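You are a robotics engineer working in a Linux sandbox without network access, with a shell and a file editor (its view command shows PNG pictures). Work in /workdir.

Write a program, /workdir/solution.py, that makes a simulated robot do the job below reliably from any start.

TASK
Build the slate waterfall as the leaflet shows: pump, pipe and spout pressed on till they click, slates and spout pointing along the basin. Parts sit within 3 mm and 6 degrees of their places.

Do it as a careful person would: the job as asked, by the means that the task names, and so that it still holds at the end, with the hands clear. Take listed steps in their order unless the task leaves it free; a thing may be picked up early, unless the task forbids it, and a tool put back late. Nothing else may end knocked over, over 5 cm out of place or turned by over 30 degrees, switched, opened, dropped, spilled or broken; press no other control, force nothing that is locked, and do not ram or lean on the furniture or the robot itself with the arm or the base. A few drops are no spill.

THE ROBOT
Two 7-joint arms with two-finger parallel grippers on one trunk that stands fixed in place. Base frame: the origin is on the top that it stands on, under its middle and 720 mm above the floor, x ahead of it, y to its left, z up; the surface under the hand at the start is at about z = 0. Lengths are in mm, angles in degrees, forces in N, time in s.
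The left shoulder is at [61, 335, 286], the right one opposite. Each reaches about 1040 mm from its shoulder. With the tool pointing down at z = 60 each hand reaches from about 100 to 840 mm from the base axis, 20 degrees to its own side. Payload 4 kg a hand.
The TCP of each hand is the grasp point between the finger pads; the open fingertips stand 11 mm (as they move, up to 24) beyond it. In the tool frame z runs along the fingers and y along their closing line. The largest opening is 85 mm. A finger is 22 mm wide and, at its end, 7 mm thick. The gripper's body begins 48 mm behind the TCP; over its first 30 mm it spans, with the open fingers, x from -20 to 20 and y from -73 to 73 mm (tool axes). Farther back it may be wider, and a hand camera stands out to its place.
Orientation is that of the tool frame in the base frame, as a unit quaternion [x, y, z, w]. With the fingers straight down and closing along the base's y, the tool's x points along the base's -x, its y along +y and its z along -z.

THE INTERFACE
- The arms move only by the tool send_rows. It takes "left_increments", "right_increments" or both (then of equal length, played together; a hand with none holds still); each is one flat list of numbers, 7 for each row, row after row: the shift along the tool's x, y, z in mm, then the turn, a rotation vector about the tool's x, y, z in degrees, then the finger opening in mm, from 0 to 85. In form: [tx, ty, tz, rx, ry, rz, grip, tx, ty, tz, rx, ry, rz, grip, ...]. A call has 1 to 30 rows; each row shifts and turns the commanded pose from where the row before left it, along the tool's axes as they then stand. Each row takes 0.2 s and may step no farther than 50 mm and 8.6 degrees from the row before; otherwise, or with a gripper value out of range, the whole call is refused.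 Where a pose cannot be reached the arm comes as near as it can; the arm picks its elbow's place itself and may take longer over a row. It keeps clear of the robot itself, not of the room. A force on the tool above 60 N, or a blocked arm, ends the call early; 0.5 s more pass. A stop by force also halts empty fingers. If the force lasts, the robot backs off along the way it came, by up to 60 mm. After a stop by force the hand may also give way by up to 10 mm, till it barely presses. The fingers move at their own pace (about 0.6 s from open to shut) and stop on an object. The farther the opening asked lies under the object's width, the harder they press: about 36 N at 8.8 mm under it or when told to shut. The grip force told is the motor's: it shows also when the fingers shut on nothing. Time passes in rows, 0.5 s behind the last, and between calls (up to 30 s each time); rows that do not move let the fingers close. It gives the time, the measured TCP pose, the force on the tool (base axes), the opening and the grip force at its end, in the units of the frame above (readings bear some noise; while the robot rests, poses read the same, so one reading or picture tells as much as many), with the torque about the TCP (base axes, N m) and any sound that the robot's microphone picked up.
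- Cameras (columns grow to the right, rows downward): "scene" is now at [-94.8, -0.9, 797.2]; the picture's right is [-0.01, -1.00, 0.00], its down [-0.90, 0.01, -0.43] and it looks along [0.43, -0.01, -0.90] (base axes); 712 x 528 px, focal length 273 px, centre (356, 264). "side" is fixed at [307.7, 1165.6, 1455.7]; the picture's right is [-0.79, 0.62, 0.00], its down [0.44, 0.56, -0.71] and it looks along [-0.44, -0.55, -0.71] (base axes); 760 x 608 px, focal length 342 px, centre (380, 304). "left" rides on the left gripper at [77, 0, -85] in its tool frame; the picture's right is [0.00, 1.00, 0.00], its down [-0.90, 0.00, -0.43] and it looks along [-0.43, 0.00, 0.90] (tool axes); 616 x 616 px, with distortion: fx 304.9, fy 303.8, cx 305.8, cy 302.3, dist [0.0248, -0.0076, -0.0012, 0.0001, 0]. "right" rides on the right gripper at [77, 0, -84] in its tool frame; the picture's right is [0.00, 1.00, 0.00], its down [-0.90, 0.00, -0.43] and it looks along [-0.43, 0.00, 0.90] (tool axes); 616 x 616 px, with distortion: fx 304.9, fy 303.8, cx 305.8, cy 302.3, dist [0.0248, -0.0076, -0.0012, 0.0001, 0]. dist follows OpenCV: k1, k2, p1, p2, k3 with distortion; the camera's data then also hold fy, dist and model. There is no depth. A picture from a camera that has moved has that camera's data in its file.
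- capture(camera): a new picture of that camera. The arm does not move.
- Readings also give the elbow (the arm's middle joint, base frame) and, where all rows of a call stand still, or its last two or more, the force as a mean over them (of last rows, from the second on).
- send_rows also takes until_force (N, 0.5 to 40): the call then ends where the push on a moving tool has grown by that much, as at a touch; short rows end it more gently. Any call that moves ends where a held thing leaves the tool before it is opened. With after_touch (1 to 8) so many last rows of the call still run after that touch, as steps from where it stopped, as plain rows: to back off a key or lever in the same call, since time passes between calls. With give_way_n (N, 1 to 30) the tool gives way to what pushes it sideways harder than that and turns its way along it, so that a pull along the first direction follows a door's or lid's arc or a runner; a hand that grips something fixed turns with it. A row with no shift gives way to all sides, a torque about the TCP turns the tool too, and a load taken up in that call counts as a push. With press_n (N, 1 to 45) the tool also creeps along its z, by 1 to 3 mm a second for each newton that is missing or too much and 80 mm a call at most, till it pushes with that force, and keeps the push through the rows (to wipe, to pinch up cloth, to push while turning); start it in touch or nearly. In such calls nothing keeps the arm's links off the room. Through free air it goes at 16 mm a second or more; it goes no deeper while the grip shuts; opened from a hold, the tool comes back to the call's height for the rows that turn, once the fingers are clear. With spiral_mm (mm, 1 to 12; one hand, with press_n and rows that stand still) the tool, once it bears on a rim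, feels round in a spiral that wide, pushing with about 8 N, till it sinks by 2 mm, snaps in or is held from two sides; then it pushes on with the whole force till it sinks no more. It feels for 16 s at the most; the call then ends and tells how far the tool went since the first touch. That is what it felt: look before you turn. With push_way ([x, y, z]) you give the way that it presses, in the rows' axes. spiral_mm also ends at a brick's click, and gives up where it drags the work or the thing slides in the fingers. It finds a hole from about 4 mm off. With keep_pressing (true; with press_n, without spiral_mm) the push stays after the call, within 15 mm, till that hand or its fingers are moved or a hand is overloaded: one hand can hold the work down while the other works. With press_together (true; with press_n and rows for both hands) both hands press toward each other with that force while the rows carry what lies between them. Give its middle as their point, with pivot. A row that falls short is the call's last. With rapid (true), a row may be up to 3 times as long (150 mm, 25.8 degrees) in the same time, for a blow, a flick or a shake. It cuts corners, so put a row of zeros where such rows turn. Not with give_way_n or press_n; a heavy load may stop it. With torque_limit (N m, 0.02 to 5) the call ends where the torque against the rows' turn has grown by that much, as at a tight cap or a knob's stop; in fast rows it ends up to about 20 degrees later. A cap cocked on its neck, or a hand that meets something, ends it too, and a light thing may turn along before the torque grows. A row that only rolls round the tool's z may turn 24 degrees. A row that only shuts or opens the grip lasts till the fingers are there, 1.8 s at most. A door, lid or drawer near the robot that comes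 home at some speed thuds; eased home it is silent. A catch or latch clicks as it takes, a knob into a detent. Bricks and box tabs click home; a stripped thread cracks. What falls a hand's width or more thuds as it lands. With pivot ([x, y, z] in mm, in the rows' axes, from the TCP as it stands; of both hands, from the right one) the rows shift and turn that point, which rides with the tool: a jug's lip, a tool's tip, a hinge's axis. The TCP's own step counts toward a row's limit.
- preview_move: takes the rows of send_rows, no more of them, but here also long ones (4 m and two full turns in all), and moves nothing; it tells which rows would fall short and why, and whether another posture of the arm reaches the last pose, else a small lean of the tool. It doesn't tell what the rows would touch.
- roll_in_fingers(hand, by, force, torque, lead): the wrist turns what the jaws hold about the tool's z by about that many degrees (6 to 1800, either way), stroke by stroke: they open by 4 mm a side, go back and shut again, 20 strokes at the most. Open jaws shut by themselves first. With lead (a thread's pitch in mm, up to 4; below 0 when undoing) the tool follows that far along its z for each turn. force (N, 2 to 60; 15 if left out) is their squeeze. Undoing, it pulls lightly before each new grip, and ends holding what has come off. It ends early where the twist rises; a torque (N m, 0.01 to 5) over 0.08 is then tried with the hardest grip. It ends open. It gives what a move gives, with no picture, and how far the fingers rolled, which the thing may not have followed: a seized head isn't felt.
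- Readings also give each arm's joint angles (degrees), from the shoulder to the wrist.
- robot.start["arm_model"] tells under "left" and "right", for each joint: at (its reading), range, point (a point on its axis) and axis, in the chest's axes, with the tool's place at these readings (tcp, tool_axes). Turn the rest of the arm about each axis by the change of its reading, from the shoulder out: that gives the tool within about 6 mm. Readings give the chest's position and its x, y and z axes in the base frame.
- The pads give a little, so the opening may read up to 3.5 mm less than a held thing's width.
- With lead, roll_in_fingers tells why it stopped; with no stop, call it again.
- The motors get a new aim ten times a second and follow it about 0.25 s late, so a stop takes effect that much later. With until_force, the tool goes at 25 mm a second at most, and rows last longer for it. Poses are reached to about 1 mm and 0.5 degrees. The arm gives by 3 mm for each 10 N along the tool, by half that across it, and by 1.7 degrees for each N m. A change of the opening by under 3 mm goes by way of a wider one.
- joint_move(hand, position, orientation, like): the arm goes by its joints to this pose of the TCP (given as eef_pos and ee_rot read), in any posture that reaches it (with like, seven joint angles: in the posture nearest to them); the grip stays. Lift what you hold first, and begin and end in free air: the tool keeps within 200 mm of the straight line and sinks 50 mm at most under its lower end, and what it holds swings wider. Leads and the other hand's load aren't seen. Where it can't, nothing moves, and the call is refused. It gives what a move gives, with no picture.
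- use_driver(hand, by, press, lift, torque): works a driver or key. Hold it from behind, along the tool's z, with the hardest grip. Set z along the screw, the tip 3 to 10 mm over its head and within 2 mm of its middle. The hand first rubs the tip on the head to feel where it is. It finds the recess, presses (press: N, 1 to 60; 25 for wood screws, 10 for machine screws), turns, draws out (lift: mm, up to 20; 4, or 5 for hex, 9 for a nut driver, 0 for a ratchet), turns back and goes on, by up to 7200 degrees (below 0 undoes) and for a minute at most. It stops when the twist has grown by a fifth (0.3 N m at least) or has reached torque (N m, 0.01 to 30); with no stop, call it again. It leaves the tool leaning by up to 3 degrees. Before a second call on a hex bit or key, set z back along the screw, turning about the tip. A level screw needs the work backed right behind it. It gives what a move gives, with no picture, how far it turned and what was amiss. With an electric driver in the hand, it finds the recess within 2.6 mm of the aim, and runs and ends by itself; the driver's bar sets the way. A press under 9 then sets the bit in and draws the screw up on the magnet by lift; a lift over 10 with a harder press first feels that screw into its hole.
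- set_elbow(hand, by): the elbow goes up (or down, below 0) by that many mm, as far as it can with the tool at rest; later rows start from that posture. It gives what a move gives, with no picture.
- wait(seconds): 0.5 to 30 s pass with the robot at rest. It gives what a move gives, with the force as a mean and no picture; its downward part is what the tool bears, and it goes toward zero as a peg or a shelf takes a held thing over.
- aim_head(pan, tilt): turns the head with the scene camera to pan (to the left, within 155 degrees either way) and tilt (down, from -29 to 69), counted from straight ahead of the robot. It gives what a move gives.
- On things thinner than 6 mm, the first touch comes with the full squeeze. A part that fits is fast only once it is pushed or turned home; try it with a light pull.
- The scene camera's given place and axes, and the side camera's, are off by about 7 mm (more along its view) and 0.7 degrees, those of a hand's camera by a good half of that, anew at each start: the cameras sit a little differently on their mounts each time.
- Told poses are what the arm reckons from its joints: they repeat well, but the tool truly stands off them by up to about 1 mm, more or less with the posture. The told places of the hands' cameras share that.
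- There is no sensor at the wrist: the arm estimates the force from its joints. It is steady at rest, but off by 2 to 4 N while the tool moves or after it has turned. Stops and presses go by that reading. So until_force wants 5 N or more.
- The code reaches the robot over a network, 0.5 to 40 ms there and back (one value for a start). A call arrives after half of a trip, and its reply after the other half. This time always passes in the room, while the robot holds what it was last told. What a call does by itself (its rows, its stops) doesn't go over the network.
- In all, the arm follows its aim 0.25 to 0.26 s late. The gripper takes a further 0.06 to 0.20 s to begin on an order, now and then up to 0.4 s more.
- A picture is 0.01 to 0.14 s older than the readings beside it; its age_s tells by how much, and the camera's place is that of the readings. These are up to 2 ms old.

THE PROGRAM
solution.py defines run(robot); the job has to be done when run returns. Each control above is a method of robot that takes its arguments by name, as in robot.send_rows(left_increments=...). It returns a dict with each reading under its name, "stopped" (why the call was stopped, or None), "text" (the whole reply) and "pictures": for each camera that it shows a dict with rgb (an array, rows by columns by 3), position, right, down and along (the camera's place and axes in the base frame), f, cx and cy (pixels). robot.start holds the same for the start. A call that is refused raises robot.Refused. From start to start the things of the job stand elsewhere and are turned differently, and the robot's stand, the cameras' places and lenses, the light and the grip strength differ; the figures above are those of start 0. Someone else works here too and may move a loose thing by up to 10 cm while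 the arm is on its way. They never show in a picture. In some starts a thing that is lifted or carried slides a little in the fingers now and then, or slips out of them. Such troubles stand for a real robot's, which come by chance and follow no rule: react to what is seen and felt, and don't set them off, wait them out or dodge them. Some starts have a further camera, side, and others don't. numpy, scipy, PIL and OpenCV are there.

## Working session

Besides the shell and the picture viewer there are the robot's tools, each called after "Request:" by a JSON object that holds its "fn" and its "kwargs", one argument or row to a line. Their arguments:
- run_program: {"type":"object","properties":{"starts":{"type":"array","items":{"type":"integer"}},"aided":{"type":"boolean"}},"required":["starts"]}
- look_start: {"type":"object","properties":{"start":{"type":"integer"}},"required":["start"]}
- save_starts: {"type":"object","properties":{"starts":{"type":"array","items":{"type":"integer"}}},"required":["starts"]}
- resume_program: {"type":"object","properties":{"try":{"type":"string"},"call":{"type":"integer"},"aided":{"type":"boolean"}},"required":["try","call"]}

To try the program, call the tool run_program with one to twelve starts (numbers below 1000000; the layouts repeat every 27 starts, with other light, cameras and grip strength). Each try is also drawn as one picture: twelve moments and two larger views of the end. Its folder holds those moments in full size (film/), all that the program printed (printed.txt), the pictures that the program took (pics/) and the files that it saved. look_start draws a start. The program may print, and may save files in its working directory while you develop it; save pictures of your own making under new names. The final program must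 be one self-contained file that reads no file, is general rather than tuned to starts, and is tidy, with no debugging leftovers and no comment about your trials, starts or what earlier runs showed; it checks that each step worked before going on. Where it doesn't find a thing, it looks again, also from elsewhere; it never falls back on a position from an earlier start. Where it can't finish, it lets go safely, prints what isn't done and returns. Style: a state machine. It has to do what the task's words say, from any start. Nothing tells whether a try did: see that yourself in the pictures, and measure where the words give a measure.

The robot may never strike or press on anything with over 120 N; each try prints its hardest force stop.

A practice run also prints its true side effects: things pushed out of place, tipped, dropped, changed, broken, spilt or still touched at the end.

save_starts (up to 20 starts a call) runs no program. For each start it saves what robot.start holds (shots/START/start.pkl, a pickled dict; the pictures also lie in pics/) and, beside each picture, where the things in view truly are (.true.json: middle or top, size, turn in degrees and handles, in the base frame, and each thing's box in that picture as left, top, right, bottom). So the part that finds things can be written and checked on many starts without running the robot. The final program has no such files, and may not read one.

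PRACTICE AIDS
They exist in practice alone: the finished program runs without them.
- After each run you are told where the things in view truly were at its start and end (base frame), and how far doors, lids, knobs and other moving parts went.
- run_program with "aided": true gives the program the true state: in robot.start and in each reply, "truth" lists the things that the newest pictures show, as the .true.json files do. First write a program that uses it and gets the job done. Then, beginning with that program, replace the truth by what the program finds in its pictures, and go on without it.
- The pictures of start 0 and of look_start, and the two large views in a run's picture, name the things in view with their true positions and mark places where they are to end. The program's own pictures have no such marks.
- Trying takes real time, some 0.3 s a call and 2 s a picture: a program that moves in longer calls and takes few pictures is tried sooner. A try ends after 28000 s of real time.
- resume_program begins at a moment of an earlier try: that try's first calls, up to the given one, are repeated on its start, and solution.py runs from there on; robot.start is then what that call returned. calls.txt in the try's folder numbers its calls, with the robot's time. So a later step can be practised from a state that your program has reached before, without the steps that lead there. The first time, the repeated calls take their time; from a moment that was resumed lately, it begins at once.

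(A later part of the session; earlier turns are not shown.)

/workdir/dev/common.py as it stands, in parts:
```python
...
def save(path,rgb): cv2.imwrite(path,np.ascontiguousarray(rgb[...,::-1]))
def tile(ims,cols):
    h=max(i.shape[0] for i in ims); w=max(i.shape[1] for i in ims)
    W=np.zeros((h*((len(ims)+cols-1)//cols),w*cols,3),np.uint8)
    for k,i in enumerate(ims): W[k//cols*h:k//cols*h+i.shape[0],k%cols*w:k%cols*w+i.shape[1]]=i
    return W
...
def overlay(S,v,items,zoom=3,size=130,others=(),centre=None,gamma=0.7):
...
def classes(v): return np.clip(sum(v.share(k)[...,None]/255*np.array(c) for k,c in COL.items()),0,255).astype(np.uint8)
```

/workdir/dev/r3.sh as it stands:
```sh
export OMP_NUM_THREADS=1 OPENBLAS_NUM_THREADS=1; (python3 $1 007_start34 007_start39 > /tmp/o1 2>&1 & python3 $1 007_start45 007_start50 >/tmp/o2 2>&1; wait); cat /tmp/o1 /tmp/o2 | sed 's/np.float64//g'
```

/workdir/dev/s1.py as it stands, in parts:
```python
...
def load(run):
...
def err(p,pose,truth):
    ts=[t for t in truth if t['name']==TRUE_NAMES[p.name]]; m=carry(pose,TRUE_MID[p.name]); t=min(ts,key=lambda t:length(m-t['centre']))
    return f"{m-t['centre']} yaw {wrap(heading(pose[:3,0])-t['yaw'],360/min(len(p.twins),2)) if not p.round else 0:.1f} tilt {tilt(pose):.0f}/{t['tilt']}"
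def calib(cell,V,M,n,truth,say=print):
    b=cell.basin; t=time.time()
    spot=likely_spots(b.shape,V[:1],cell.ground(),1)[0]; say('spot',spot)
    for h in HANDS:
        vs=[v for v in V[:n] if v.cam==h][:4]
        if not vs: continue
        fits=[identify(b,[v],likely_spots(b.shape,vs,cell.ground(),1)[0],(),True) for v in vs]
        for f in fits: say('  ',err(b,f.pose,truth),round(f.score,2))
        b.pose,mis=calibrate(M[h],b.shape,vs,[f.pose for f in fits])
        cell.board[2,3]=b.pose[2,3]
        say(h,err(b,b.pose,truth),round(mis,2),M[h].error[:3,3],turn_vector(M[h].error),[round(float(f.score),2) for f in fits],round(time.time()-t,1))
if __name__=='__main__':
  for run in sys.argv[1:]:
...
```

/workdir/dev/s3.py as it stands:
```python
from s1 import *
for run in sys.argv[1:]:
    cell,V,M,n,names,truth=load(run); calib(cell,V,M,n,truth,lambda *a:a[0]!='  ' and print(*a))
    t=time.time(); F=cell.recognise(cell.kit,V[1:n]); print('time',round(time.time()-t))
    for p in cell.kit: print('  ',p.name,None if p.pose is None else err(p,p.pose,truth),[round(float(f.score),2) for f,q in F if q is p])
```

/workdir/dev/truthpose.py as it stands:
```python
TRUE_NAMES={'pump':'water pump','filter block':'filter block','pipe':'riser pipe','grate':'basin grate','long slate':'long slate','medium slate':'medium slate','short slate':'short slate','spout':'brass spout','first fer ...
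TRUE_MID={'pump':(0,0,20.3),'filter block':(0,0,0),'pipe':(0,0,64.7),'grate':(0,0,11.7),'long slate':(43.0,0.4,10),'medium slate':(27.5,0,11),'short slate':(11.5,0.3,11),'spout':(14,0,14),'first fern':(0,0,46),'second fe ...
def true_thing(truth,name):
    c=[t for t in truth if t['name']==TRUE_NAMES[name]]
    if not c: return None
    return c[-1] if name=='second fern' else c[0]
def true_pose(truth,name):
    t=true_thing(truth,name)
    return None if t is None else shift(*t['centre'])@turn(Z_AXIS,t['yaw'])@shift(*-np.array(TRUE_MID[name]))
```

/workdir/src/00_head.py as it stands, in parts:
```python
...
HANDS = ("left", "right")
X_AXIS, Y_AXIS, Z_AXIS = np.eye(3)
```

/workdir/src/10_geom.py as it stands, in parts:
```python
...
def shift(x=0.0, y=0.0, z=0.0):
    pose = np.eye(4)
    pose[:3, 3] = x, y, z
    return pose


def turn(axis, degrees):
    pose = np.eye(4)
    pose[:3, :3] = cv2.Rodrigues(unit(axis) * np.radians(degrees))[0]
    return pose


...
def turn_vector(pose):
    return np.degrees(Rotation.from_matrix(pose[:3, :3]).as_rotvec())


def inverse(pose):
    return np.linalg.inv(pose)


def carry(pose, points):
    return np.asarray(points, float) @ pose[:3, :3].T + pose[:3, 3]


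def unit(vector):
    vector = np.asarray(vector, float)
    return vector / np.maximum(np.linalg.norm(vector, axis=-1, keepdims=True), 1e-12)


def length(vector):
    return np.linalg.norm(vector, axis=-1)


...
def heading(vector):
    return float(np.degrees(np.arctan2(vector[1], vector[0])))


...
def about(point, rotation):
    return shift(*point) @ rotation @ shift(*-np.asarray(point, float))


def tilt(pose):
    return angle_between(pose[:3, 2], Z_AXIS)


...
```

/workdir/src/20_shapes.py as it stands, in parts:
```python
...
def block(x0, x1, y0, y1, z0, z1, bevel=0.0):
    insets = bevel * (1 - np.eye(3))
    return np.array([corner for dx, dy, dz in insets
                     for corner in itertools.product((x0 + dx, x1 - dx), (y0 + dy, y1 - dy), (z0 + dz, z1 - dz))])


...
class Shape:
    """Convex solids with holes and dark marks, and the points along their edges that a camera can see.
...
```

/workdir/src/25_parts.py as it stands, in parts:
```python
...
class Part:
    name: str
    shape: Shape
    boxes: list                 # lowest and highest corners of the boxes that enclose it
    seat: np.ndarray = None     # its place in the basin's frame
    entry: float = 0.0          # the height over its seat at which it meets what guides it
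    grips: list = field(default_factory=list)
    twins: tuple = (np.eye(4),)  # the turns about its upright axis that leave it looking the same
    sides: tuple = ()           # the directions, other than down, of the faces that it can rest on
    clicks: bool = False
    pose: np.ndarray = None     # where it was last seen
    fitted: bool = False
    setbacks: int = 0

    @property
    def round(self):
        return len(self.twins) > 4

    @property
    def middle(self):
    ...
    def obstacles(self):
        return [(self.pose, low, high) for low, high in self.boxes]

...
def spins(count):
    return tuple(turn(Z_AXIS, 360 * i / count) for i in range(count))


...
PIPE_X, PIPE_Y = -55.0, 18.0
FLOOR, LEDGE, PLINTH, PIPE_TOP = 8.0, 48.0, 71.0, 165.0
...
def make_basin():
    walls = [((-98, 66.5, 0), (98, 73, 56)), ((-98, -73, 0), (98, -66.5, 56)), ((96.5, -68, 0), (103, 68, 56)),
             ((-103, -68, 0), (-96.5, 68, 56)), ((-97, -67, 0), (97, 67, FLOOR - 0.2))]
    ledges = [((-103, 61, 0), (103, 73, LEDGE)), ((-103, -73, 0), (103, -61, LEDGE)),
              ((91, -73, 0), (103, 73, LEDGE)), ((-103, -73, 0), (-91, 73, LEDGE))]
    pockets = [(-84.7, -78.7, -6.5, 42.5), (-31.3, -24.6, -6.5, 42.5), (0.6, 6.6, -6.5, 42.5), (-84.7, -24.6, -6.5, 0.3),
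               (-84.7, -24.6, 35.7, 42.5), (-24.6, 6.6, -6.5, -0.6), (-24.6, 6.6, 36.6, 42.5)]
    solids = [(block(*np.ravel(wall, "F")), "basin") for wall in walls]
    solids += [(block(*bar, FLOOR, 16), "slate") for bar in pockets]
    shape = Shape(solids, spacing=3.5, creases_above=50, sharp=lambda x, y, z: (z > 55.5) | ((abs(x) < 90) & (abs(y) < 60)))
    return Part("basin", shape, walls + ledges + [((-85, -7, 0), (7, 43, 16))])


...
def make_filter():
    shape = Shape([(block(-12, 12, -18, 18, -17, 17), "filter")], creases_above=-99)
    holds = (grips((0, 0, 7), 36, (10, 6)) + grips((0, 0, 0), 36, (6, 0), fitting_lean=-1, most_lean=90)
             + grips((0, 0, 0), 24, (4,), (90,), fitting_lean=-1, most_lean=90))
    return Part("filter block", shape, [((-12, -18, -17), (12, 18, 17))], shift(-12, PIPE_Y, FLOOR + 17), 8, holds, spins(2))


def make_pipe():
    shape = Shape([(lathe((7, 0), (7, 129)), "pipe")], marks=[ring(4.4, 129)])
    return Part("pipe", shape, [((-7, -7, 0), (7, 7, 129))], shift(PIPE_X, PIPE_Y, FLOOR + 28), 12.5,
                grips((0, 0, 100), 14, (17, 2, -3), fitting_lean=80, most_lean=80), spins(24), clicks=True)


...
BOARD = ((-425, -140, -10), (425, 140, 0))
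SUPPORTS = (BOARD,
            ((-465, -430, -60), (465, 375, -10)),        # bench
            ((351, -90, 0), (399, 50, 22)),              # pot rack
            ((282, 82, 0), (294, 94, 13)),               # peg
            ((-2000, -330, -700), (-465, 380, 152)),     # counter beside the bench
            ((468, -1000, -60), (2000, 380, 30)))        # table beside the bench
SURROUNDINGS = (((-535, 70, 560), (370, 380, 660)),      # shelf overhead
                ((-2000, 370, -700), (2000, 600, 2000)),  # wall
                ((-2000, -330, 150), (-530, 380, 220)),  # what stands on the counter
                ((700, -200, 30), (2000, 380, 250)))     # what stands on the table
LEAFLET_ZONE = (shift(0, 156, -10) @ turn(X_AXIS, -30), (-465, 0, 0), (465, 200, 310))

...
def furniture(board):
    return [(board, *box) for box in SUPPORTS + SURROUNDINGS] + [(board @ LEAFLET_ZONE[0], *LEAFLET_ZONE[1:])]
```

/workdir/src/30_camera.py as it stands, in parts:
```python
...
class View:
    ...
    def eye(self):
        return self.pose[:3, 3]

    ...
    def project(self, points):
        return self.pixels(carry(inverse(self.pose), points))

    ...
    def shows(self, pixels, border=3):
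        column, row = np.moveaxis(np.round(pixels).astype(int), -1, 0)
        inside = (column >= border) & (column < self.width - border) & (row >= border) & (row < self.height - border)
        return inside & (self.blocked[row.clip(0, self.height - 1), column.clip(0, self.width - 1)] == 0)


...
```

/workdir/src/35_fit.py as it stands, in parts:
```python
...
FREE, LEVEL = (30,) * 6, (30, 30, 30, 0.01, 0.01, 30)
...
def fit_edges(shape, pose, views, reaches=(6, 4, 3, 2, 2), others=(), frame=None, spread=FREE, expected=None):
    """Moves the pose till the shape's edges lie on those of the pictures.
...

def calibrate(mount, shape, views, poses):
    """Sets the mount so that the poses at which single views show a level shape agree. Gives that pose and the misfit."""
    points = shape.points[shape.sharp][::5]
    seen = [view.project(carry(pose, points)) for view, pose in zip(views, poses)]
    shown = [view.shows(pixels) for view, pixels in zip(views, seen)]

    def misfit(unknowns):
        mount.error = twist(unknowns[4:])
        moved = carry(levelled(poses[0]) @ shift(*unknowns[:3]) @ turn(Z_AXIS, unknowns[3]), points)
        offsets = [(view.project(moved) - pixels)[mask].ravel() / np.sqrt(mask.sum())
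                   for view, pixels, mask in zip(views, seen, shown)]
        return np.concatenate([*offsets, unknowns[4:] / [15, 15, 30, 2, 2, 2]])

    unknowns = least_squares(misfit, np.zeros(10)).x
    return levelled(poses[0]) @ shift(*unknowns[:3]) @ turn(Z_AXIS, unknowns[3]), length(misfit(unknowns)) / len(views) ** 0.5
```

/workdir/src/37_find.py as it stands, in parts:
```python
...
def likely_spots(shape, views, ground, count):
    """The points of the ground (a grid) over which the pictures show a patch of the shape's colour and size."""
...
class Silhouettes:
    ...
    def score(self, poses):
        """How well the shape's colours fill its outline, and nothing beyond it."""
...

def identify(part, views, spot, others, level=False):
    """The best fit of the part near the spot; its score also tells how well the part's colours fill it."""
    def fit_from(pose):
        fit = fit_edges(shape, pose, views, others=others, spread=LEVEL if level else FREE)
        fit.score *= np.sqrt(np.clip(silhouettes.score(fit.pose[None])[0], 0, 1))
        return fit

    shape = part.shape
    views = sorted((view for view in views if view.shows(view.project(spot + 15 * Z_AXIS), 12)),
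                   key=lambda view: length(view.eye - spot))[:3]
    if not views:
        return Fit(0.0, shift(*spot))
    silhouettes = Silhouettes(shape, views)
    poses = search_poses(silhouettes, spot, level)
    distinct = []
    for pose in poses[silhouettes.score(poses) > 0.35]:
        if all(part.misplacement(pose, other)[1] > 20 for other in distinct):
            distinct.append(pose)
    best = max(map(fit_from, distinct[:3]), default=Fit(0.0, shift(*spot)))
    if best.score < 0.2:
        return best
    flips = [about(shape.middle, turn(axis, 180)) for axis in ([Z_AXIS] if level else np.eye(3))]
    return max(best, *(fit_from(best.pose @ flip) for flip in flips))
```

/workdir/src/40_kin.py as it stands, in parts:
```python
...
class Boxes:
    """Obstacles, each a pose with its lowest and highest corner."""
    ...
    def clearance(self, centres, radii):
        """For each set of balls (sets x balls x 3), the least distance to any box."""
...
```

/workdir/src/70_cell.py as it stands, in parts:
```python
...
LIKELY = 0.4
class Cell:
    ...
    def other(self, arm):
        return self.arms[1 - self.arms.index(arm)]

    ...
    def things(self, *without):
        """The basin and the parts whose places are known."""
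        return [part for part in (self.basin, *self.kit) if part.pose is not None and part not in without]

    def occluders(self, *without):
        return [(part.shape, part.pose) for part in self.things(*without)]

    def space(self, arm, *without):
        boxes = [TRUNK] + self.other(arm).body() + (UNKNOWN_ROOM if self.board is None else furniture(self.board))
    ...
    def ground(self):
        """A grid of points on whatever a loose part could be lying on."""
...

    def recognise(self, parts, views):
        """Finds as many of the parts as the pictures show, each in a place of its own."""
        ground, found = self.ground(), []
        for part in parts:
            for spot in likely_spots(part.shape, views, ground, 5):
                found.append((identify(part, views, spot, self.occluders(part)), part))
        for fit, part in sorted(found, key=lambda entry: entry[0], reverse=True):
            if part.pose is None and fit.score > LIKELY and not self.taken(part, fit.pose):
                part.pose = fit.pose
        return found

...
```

View /tmp/m.png

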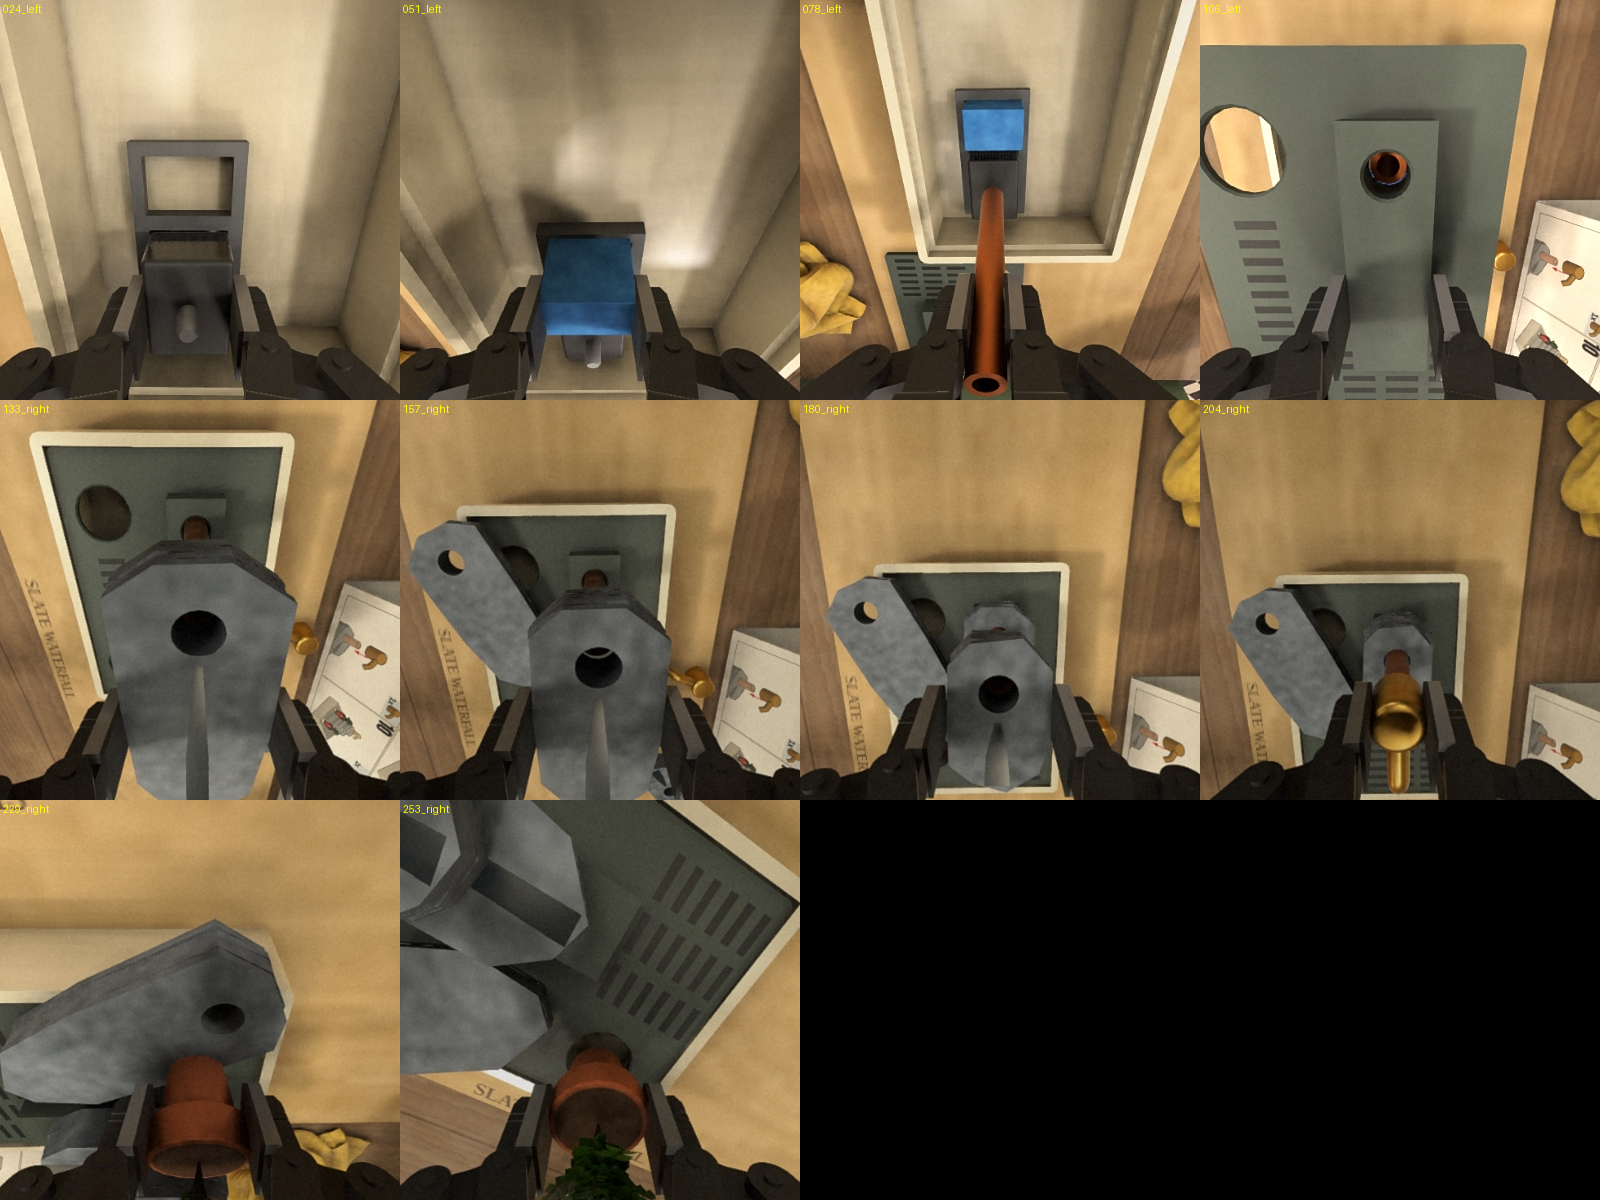

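```bash
cd /workdir/dev && cat > q1.py <<'E'
from s1 import *
ims=[]
for run in ('007_start34','007_start39','007_start45','007_start50'):
    cell,V,M,n,names,truth=load(run)
    T=true_pose(truth,'pump')
    if T is None: continue
    for v in V[1:]:
        c=carry(T,(0,0,14))
        if v.shows(v.project(c),30) and length(v.eye-c)<330:
            e=carry(inverse(T),v.eye); z=length(v.eye-c)/60
            px=v.project(c); A=np.array([[z,0,200-z*px[0]],[0,z,200-z*px[1]]])
            im=cv2.warpAffine((255*(v.rgb/255)**0.55).astype(np.uint8),A,(400,400),flags=cv2.INTER_CUBIC)
            cv2.putText(im,str(e.round()),(5,15),0,0.5,(255,255,0),1); ims.append((abs(unit(e)[0]),im))
ims=[i for _,i in sorted(ims,key=lambda x:-x[0])][:12]
save('/tmp/m.png',tile(ims,4))
E
python3 q1.py; ls ../runs/003_start1 ../runs/004_start1/pics | head -80 | tr '\n' ' '; ls /tmp/*.png
```

```text
../runs/003_start1: calls.txt film film.png pics printed.txt solution.py  ../runs/004_start1/pics: 000_left.json 000_left.png 000_right.json 000_right.png 000_scene.json 000_scene.png 000_side.json 000_side.png 004_scene.json 004_scene.png 006_scene.json 006_scene.png 008_scene.json 008_scene.png 012_left.json 012_left.png 014_left.json 014_left.png 017_left.json 017_left.png 020_left.json 020_left.png 022_left.json 022_left.png 024_left.json 024_left.png 028_left.json 028_left.png 030_left.json 030_left.png 032_left.json 032_left.png 034_left.json 034_left.png 037_left.json 037_left.png 039_left.json 039_left.png 041_left.json 041_left.png 043_left.json 043_left.png 046_left.json 046_left.png 048_left.json 048_left.png 050_left.json 050_left.png 052_left.json 052_left.png 054_left.json 054_left.png 058_right.json 058_right.png 060_right.json 060_right.png 062_right.json 062_right.png 065_right.json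 065_right.png 067_right.json 067_right.png 069_right.json 069_right.png 071_right.json 071_right.png 073_right.json 073_right.png 075_right.json 075_right.png 078_right.json /tmp/a.png
/tmp/b.png
/tmp/m.png
/tmp/sc0.png
/tmp/sc1.png
/tmp/sc2.png
```

View /tmp/m.png

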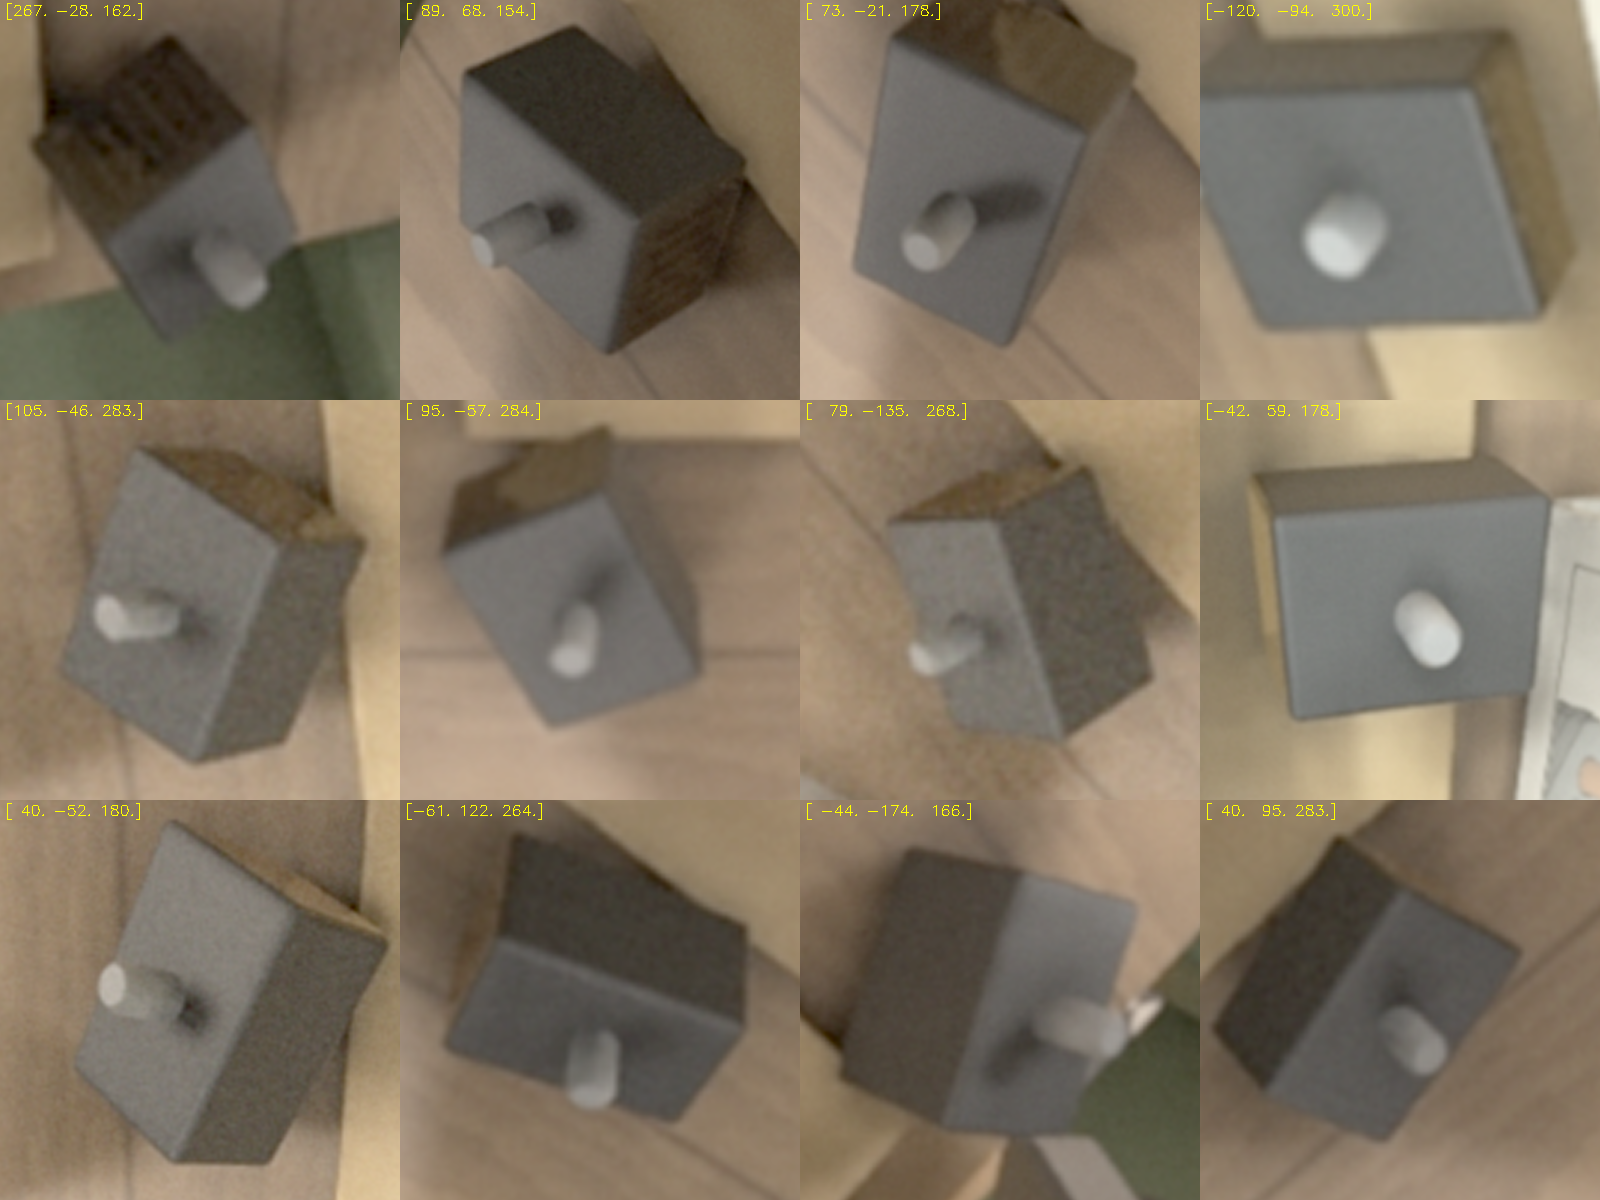

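```bash
cd /workdir/dev && cat > q2.py <<'E'
from s1 import *
ims=[]
for run in ('007_start34','007_start39','007_start45','007_start50'):
    cell,V,M,n,names,truth=load(run)
    for v in V[n-2:n]+[V[3]]: ims.append(cv2.resize(v.rgb[:420],None,fx=0.8,fy=0.8,interpolation=cv2.INTER_AREA))
save('/tmp/m.png',tile(ims,3))
E
python3 q2.py
```

```text
(no output)
```

View /tmp/m.png

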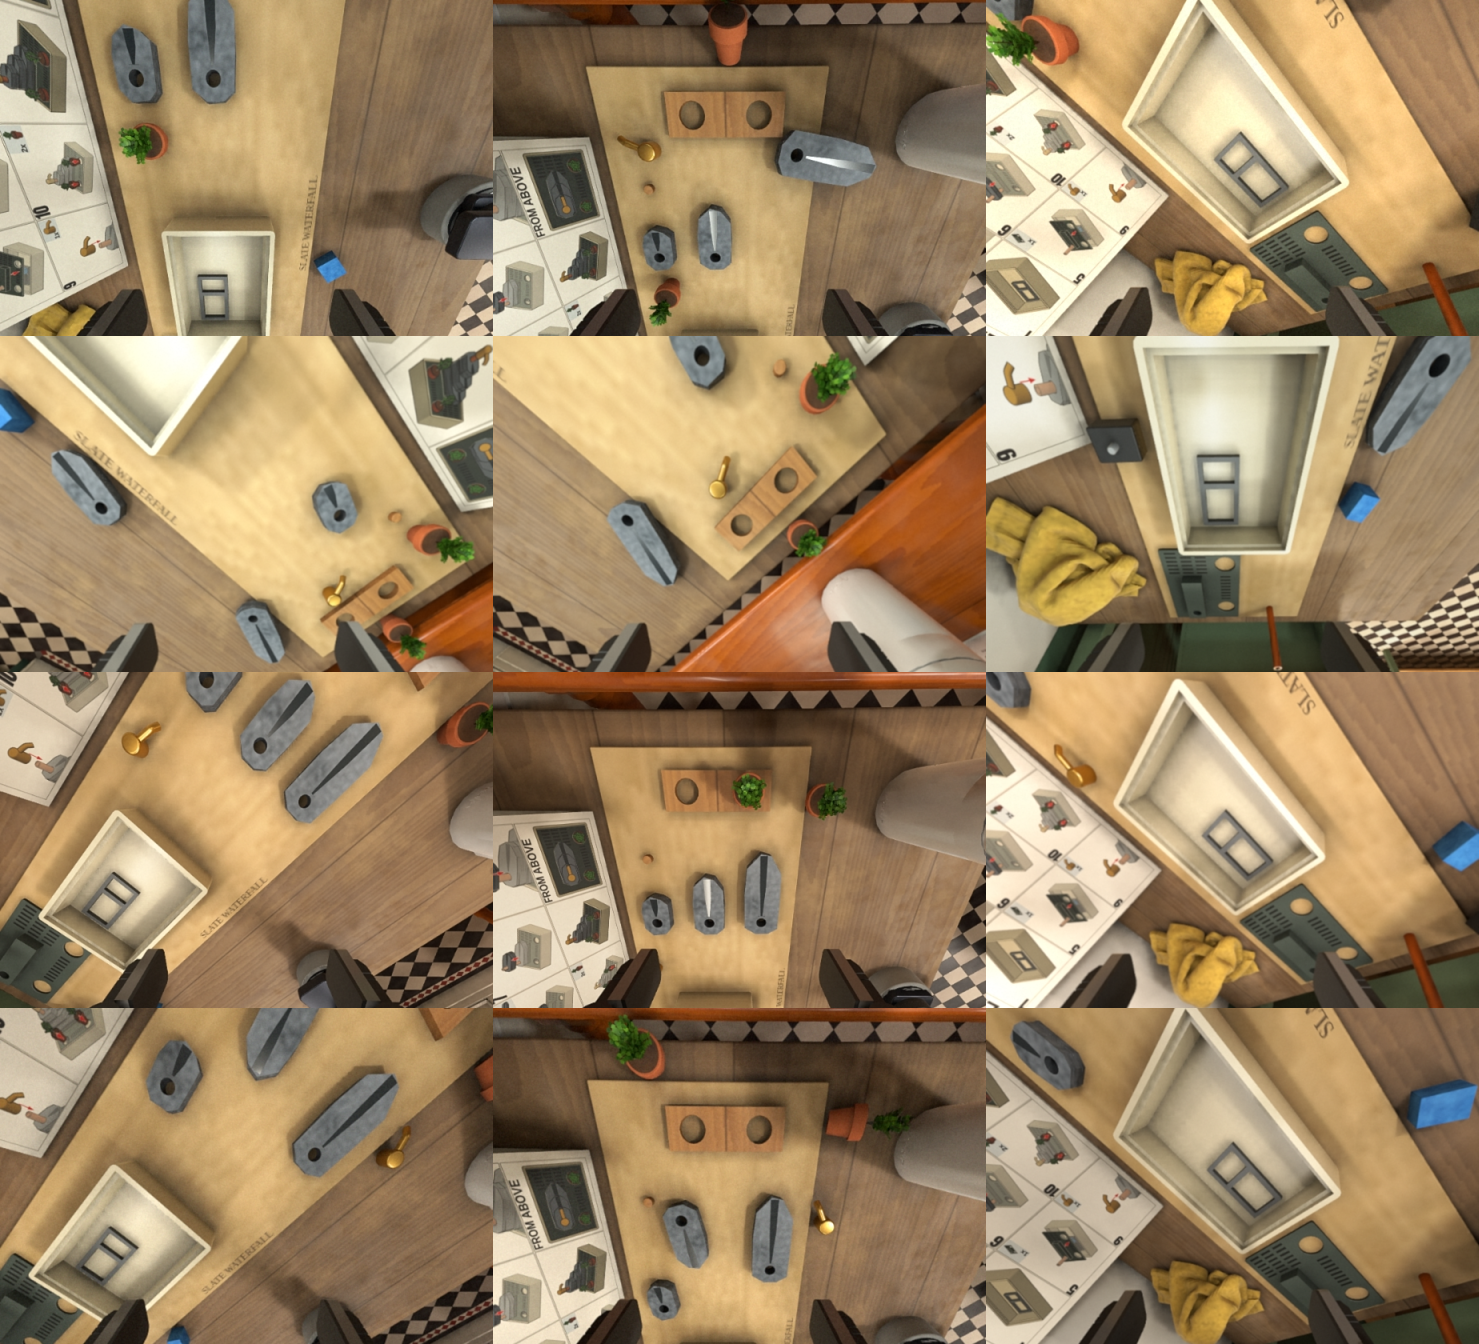

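```bash
cd /workdir && python3 - <<'E'
import re
p='src/35_fit.py'; s=open(p).read()
s=s.replace('def calibrate(mount, shape, views, poses):','def align_mount(mount, shape, views, poses):')
open(p,'w').write(s)
p='src/37_find.py'; s=open(p).read()
s=s.replace('''def identify(part, views, spot, others, level=False):
    """The best fit of the part near the spot; its score also tells how well the part's colours fill it."""
    def fit_from(pose):
        fit = fit_edges(shape, pose, views, others=others, spread=LEVEL if level else FREE)
        fit.score *= np.sqrt(np.clip(silhouettes.score(fit.pose[None])[0], 0, 1))
        return fit
''','''def identify(part, views, spot, others, level=False, plausible=lambda pose: 1.0):
    """The best fit of the part near the spot; its score also tells how well the part's colours fill it."""
    def fit_from(pose):
        fit = fit_edges(shape, pose, views, others=others, spread=LEVEL if level else FREE)
        fit.score *= np.sqrt(np.clip(silhouettes.score(fit.pose[None])[0], 0, 1)) * plausible(fit.pose)
        return fit
''')
s=s.rstrip()+'''


def calibrate(mount, basin, views, ground):
    """Sets the mount from pictures of the basin from several sides. Gives the basin's pose, or None if they disagree."""
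    mount.error, pose = np.eye(4), None
    for spot in likely_spots(basin.shape, views, ground, 1):
        fits = [identify(basin, [view], spot, (), level=True) for view in views]
        for _ in range(3):
            good = [(view, fit.pose) for view, fit in zip(views, fits) if fit.score > max(0.45, 0.75 * max(fits).score)]
            if len(good) < 3:
                return None
            pose, misfit = align_mount(mount, basin.shape, *zip(*good))
            fits = [fit_edges(basin.shape, pose, [view], (3, 2, 2), spread=(30, 30, 30, 1, 1, 30)) for view in views]
        mount.calibrated = len(good) > 3 and misfit < 0.8
    return pose if mount.calibrated else None


'''
open(p,'w').write(s)
E
cd dev && python3 - <<'E'
s=open('s1.py').read()
a=s.index('def calib'); b=s.index("if __name__")
s=s[:a]+'''def calib(cell,V,M,n,truth,say=print):
    b=cell.basin; t=time.time()
    for h in HANDS:
        vs=[v for v in V[:n] if v.cam==h][:4]
        if not vs: continue
        b.pose=calibrate(M[h],b,vs,cell.ground()); b.fitted=True
        cell.board[2,3]=b.pose[2,3]
        say(h,err(b,b.pose,truth),M[h].error[:3,3],turn_vector(M[h].error),[round(fit_edges(b.shape,b.pose,[v],()).score,2) for v in vs],round(time.time()-t,1))
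    sh=Shape([(block(*np.ravel(BOARD,"F")),"board")],spacing=8,sharp=lambda x,y,z:z>-1,creases_above=-1)
    f=fit_edges(sh,cell.board,V[1:n],(30,20,12,6,3,2),cell.occluders(),spread=(60,60,0.3,0.01,0.01,10))
    say('board',cell.board[:3,3],f.pose[:3,3],round(heading(f.pose[:3,0]),2),round(f.score,2)); cell.board=f.pose
'''+s[b:]
open('s1.py','w').write(s)
E
bash r3.sh s1.py
```

```text
left [-1.1 -0.2  0.2] yaw -0.0 tilt 0/0 [-4.6 -0.9  2.4] [-0.3  0.4  0.1] [0.89, 0.86, 0.82, 0.89] 2.8
right [-1.6 -0.5 -0.7] yaw 0.2 tilt 0/0 [ 2.5 -0.2  7.7] [-0.1  0.1 -0.1] [0.92, 0.91, 0.91, 0.91] 5.1
board [345.7  22.2   9.3] [345.6  24.6   8.7] -89.95 0.76
right [-0.2  0.3 -0.7] yaw 0.3 tilt 0/0 [-0.   0.1  4.3] [-0.2  0.1  0.2] [0.9, 0.86, 0.87, 0.86] 3.4
board [ 635.3 -352.   -30.7] [ 625.3 -346.7  -31.1] -179.86 0.68
left [0.9 0.1 0.6] yaw -0.1 tilt 0/0 [2.5 2.4 3.9] [-0.   0.3  0.2] [0.91, 0.87, 0.79, 0.9] 3.4
right [ 1.5 -0.4 -0.7] yaw 0.0 tilt 0/0 [ -0.9   2.4 -10.9] [-0.1 -0.2 -0. ] [0.93, 0.9, 0.92, 0.92] 5.7
board [328.7  26.1   9.3] [347.8  25.3   8.8] -90.0 0.8
left [1.2 0.4 0.3] yaw 0.0 tilt 0/0 [ 1.5  0.1 -6.2] [-0.2  0.3  0.1] [0.92, 0.9, 0.91, 0.91] 3.2
right [ 1.4  1.  -0.6] yaw -0.2 tilt 0/0 [ 5.4 -2.6 -2.3] [0.5 0.2 0. ] [0.9, 0.89, 0.9, 0.89] 5.4
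board [349.4  27.7   9.4] [348.3  26.2   8.7] -89.99 0.82
```

```bash
cd /workdir && python3 - <<'E'
p='src/25_parts.py'; s=open(p).read()
s=s.replace('''SUPPORTS = (BOARD,
            ((-465, -430, -60), (465, 375, -10)),        # bench
            ((351, -90, 0), (399, 50, 22)),              # pot rack
            ((282, 82, 0), (294, 94, 13)),               # peg
''','''RACK = ((351, -90, 0), (399, 50, 22))
SUPPORTS = (BOARD,
            ((-465, -430, -60), (465, 375, -10)),        # bench
''')
s=s.replace('''SURROUNDINGS = (((-535, 70, 560), (370, 380, 660)),      # shelf overhead
''','''SURROUNDINGS = (RACK,
                ((282, 82, 0), (294, 94, 13)),           # peg
                ((-535, 70, 560), (370, 380, 660)),      # shelf overhead
''')
s=s.replace('''LEAFLET_ZONE = (''','''BOARD_SHAPE = Shape([(block(*np.ravel(BOARD, "F")), "board")], spacing=8, creases_above=-1, sharp=lambda x, y, z: z > -1)
RACK_SHAPE = Shape([(block(*np.ravel(RACK, "F")), "rack")])
LEAFLET_ZONE = (''')
s=s.replace('''    clicks: bool = False
''','''    clicks: bool = False
    reversible: bool = False    # whether it looks the same upside down
''')
s=s.replace('''shift(-12, PIPE_Y, FLOOR + 17), 8, holds, spins(2))''','''shift(-12, PIPE_Y, FLOOR + 17), 8, holds,
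                spins(2), reversible=True)''')
s=s.replace('''most_lean=80), spins(24), clicks=True)''','''most_lean=80), spins(24), clicks=True, reversible=True)''')
s=s.replace('''[((-85, -7, 0), (7, 43, 16))])''','''[((-85, -7, 0), (7, 43, 16))], np.eye(4), fitted=True)''')
open(p,'w').write(s)

p='src/37_find.py'; s=open(p).read()
s=s.replace('''    flips = [about(shape.middle, turn(axis, 180)) for axis in ([Z_AXIS] if level else np.eye(3))]
    return max(best, *(fit_from(best.pose @ flip) for flip in flips))
''','''    flips = [turn(Z_AXIS, 180)] if level else [turn(axis, 180) for axis in np.eye(3)] + [turn(X_AXIS, 90)]
    return max(best, *(fit_from(best.pose @ about(shape.middle, flip)) for flip in flips))
''')
open(p,'w').write(s)

p='src/70_cell.py'; s=open(p).read()
s=s.replace('''for part in self.things(*without)]

    def space''','''for part in self.things(*without)] + [(RACK_SHAPE, self.board)]

    def space''')
a=s.index('    def recognise')
s=s[:a]+'''    def plausibility(self, part):
        """Rates poses of a loose part: it neither floats nor sinks into something, and it is mostly upright."""
        others = [box for other in self.things(part) for box in other.obstacles()]
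        solid, anything = Boxes([(self.board, *box) for box in SUPPORTS]), Boxes(furniture(self.board) + others)

        def rate(pose):
            points = carry(pose, part.shape.points[part.shape.sharp])
            amiss = max(-solid.clearance(points, 0), anything.clearance(points, 0), 3) - 3
            return np.exp(-(amiss / 10) ** 2) * (1 - min(tilt(pose), 90) / 900) * (not self.taken(part, pose))
        return rate

    def taken(self, part, pose):
        """Whether another thing is known to be where the pose would put the part."""
        boxes = Boxes([box for other in self.things(part) for box in other.obstacles()])
        return boxes.clearance(carry(pose, [part.shape.middle]), 0) < 2

    def sightings(self, part, views):
        """Where the pictures may show the part, the likeliest first."""
        others, plausible = self.occluders(part), self.plausibility(part)
        spots = likely_spots(part.shape, views, self.ground(), 5)
        return sorted((identify(part, views, spot, others, plausible=plausible) for spot in spots), reverse=True)

    def recognise(self, parts, views):
        """Finds as many of the parts as the pictures show, each in a place of its own."""
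        found = [(fit, part) for part in parts for fit in self.sightings(part, views)]
        for fit, part in sorted(found, key=lambda entry: entry[0], reverse=True):
            if part.pose is None and fit.score > LIKELY and not self.taken(part, fit.pose):
                part.pose = fit.pose
        return found


'''
open(p,'w').write(s)
E
cd dev; bash r3.sh s3.py
```

```text
left [-1.1 -0.2  0.2] yaw -0.0 tilt 0/0 [-4.6 -0.9  2.4] [-0.3  0.4  0.1] [0.89, 0.86, 0.82, 0.89] 3.1
right [-1.6 -0.5 -0.7] yaw 0.2 tilt 0/0 [ 2.5 -0.2  7.7] [-0.1  0.1 -0.1] [0.92, 0.91, 0.91, 0.91] 5.4
board [345.7  22.2   9.3] [345.6  24.6   8.7] -89.95 0.76
time 30
   pump [-2.2 -0.6 -0.9] yaw 0.2 tilt 27/26 [0.63, 0.34, 0.29, 0.27, 0.26]
   filter block [-3.5  1.1 -4.2] yaw -68.6 tilt 90/90 [0.77]
   pipe [-1.1 -0.4  0.1] yaw 0.0 tilt 0/0 [0.57, 0.2, 0.0, 0.0, 0.0]
   grate [ -1.1  -0.4 -18.8] yaw 179.9 tilt 180/0 [0.56, 0.0, 0.0, 0.0, 0.0]
   long slate [-0.9 -1.7 -1.9] yaw 0.5 tilt 7/8 [0.69, 0.31, 0.28, 0.13, 0.0]
   medium slate [-0.6  0.2 -1.7] yaw 0.1 tilt 2/0 [0.66, 0.4, 0.26, 0.12, 0.0]
   short slate [-1.   0.  -1.1] yaw -0.1 tilt 1/0 [0.71, 0.32, 0.31, 0.31, 0.23]
   spout [-1.2 -0.1 -1. ] yaw -0.4 tilt 1/0 [0.76, 0.26, 0.25, 0.0, 0.0]
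   first fern [-1.3 -0.2 -0.6] yaw 0.0 tilt 1/0 [0.7, 0.37, 0.0, 0.0, 0.0]
   second fern None [0.7, 0.37, 0.0, 0.0, 0.0]
right [-0.2  0.3 -0.7] yaw 0.3 tilt 0/0 [-0.   0.1  4.3] [-0.2  0.1  0.2] [0.9, 0.86, 0.87, 0.86] 3.2
board [ 635.3 -352.   -30.7] [ 625.3 -346.7  -31.1] -179.86 0.68
time 26
   pump [ 0.9 -0.  -1.6] yaw 0.2 tilt 2/0 [0.66, 0.31, 0.26, 0.14, 0.0]
   filter block [-0.6  0.8 -1.4] yaw 0.4 tilt 1/0 [0.83]
   pipe None [0.38, 0.17, 0.0, 0.0, 0.0]
   grate [ 1.8  1.4 -2. ] yaw 0.1 tilt 0/0 [0.71, 0.0, 0.0, 0.0, 0.0]
   long slate [ 0.4 -1.   0.5] yaw 0.7 tilt 5/8 [0.66, 0.34, 0.17, 0.15, 0.01]
   medium slate [-1.4  0.5 -0.5] yaw 1.0 tilt 2/0 [0.7, 0.35, 0.31, 0.26, 0.04]
   short slate [2.3 0.2 1.1] yaw -0.3 tilt 0/0 [0.81, 0.33, 0.32, 0.31, 0.31]
   spout [-0.2 -0.2 -1. ] yaw 1.8 tilt 4/0 [0.73, 0.26, 0.24, 0.0, 0.0]
   first fern [ 0.4 -0.6 -2.3] yaw 0.0 tilt 1/0 [0.68, 0.6, 0.0, 0.0, 0.0]
   second fern [-1.  -0.7 -3.2] yaw 0.0 tilt 2/0 [0.68, 0.6, 0.0, 0.0, 0.0]
left [0.9 0.1 0.6] yaw -0.1 tilt 0/0 [2.5 2.4 3.9] [-0.   0.3  0.2] [0.91, 0.87, 0.79, 0.9] 3.3
right [ 1.5 -0.4 -0.7] yaw 0.0 tilt 0/0 [ -0.9   2.4 -10.9] [-0.1 -0.2 -0. ] [0.93, 0.9, 0.92, 0.92] 5.3
board [328.7  26.1   9.3] [347.8  25.3   8.8] -90.0 0.81
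time 28
   pump [0.4 0.2 0.4] yaw 0.9 tilt 10/12 [0.61, 0.32, 0.31, 0.3, 0.28]
   filter block [0.6 1.4 0.1] yaw 0.3 tilt 90/90 [0.64]
   pipe [1.2 0.6 0.6] yaw 0.0 tilt 0/0 [0.52, 0.17, 0.0, 0.0, 0.0]
   grate [  1.1   0.4 -19.2] yaw 180.0 tilt 180/0 [0.52, 0.0, 0.0, 0.0, 0.0]
   long slate [1.  1.8 0.1] yaw 0.0 tilt 4/0 [0.79, 0.32, 0.29, 0.24, 0.16]
   medium slate [ 1.8  0.6 -1.9] yaw -0.0 tilt 4/0 [0.75, 0.38, 0.34, 0.31, 0.17]
   short slate [ 1.3 -0.1 -1.2] yaw -0.6 tilt 1/0 [0.76, 0.42, 0.33, 0.31, 0.29]
   spout [ 1.2 -0.  -2.2] yaw 0.3 tilt 1/0 [0.79, 0.28, 0.25, 0.0, 0.0]
   first fern [ 0.7 -0.7 -0.2] yaw 0.0 tilt 1/0 [0.55, 0.06, 0.0, 0.0, 0.0]
   second fern None [0.55, 0.06, 0.0, 0.0, 0.0]
left [1.2 0.4 0.3] yaw 0.0 tilt 0/0 [ 1.5  0.1 -6.2] [-0.2  0.3  0.1] [0.92, 0.9, 0.91, 0.91] 4.7
right [ 1.4  1.  -0.6] yaw -0.2 tilt 0/0 [ 5.4 -2.6 -2.3] [0.5 0.2 0. ] [0.9, 0.89, 0.9, 0.89] 6.8
board [349.4  27.7   9.4] [348.3  26.2   8.7] -89.99 0.82
time 30
   pump [ 1.5  0.8 -1.4] yaw 1.6 tilt 21/21 [0.6, 0.33, 0.32, 0.3, 0.27]
   filter block [ 1.2  0.6 -0.3] yaw -0.4 tilt 0/0 [0.76]
   pipe None [0.15, 0.0, 0.0, 0.0, 0.0]
   grate [ 1.4  1.4 -0.8] yaw -0.1 tilt 1/0 [0.78, 0.0, 0.0, 0.0, 0.0]
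   long slate [ 1.4  3.  -1.6] yaw -0.2 tilt 1/0 [0.78, 0.31, 0.27, 0.23, 0.17]
   medium slate [ 1.3  0.4 -0.3] yaw -0.1 tilt 2/0 [0.72, 0.4, 0.31, 0.22, 0.2]
   short slate [ 1.1 -0.1 -0.7] yaw -0.6 tilt 2/0 [0.78, 0.4, 0.39, 0.3, 0.26]
   spout [ 1.3  1.3 -1.9] yaw -0.2 tilt 2/0 [0.67, 0.25, 0.24, 0.0, 0.0]
   first fern [ 1.5  0.6 -0.5] yaw 0.0 tilt 0/0 [0.66, 0.0, 0.0, 0.0, 0.0]
   second fern None [0.66, 0.0, 0.0, 0.0, 0.0]
```

```bash
cd /workdir/dev && cat > q3.py <<'E'
from s1 import *
ims=[]
for run,nm,pt in (('007_start34','first fern',(322,-425,0)),('007_start45','first fern',(292,-350,10)),('007_start50','first fern',(180,-355,0)),('007_start50','pipe',(272,415,10)),('007_start39','pipe',(1015,-272,-30))):
    cell,V,M,n,names,truth=load(run); calib(cell,V,M,n,truth,lambda *a:0)
    p=[q for q in cell.kit if q.name==nm][0]
    print([(t['centre'],t['tilt']) for t in truth if t['name']==TRUE_NAMES[nm]])
    sp=likely_spots(p.shape,V[1:n],cell.ground(),12); print(sp.round().tolist())
    pt=np.array(pt,float)
    f=identify(p,V[1:n],pt,cell.occluders(p),plausible=cell.plausibility(p)); print(f.score,err(p,f.pose,truth))
    vs=sorted((v for v in V[1:n] if v.shows(v.project(pt+15*Z_AXIS),12)),key=lambda v:length(v.eye-pt))[:3]
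    for v in vs+vs[:3-len(vs)]:
        ims.append(overlay(S,v,[(p.shape,f.pose)],1.6,160,centre=v.project(pt+45*Z_AXIS)))
        rgb=v.rgb; v.rgb=classes(v); ims.append(overlay(S,v,[(p.shape,shift(z=-5000))],1.6,160,centre=v.project(pt+45*Z_AXIS),gamma=1)); v.rgb=rgb
save('/tmp/m.png',tile(ims,6))
E
python3 q3.py
```

```text
[([424.0, -97.0, 56.0], 0), ([322.0, -440.0, 42.0], 43)]
[[426.0, -100.0, 9.0], [131.0, -466.0, 39.0], [321.0, -420.0, -1.0], [336.0, -535.0, 39.0], [336.0, -485.0, 39.0], [476.0, -465.0, 39.0], [536.0, -345.0, -1.0], [355.0, 530.0, 161.0], [261.0, -415.0, -1.0], [271.0, -345.0, 9.0], [485.0, 495.0, 161.0], [250.0, 455.0, -1.0]]
0.0 [ 0. 15.  4.] yaw 0.0 tilt 0/43
[([287.0, -350.0, 56.0], 0), ([193.0, -338.0, 46.0], 0)]
[[193.0, -335.0, -1.0], [288.0, -350.0, 9.0], [113.0, -470.0, 39.0], [473.0, -465.0, 39.0], [378.0, -465.0, 39.0], [318.0, -535.0, 39.0], [273.0, -415.0, -1.0], [538.0, -345.0, -1.0], [208.0, -420.0, -1.0], [363.0, 545.0, 161.0], [483.0, 545.0, 161.0], [293.0, 545.0, 161.0]]
0.07075287112634714 [-2.4 22.1 -9.5] yaw 0.0 tilt 127/0
[([410.0, -418.0, 46.0], 0), ([158.0, -358.0, 24.0], 75)]
[[98.0, -464.0, 39.0], [413.0, -419.0, -1.0], [483.0, -464.0, 39.0], [348.0, -534.0, 39.0], [358.0, -469.0, 39.0], [538.0, -344.0, -1.0], [198.0, -369.0, -1.0], [363.0, 531.0, 161.0], [143.0, -344.0, -1.0], [268.0, -414.0, -1.0], [253.0, 456.0, -1.0], [278.0, -359.0, 9.0]]
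0.3729149888131011 [ 1.7  1.5 -0.4] yaw 0.0 tilt 73/75
[([272.0, 415.0, 75.0], 0)]
[[138.0, -329.0, -1.0], [443.0, -429.0, -1.0], [138.0, -349.0, -1.0], [523.0, 496.0, 161.0], [243.0, -439.0, -1.0], [273.0, 416.0, 9.0], [193.0, -439.0, -1.0], [158.0, -439.0, -1.0], [293.0, -439.0, -1.0], [393.0, -439.0, -1.0], [213.0, -439.0, -1.0], [218.0, -364.0, 9.0]]
0.5590584460089071 [ 1.3  0.8 -0.2] yaw 0.0 tilt 0/0
[([1015.0, -272.0, 35.0], 0)]
[[171.0, -498.0, -41.0], [176.0, -458.0, -41.0], [166.0, -533.0, -41.0], [150.0, -373.0, -1.0], [220.0, -23.0, -41.0], [1045.0, -261.0, -31.0], [165.0, -393.0, -41.0], [165.0, -293.0, -41.0], [65.0, -408.0, -1.0], [165.0, -318.0, -41.0], [145.0, -193.0, -1.0], [120.0, -18.0, -1.0]]
0.5059539592676422 [-0.   1.1 -3.1] yaw 0.0 tilt 2/0
```

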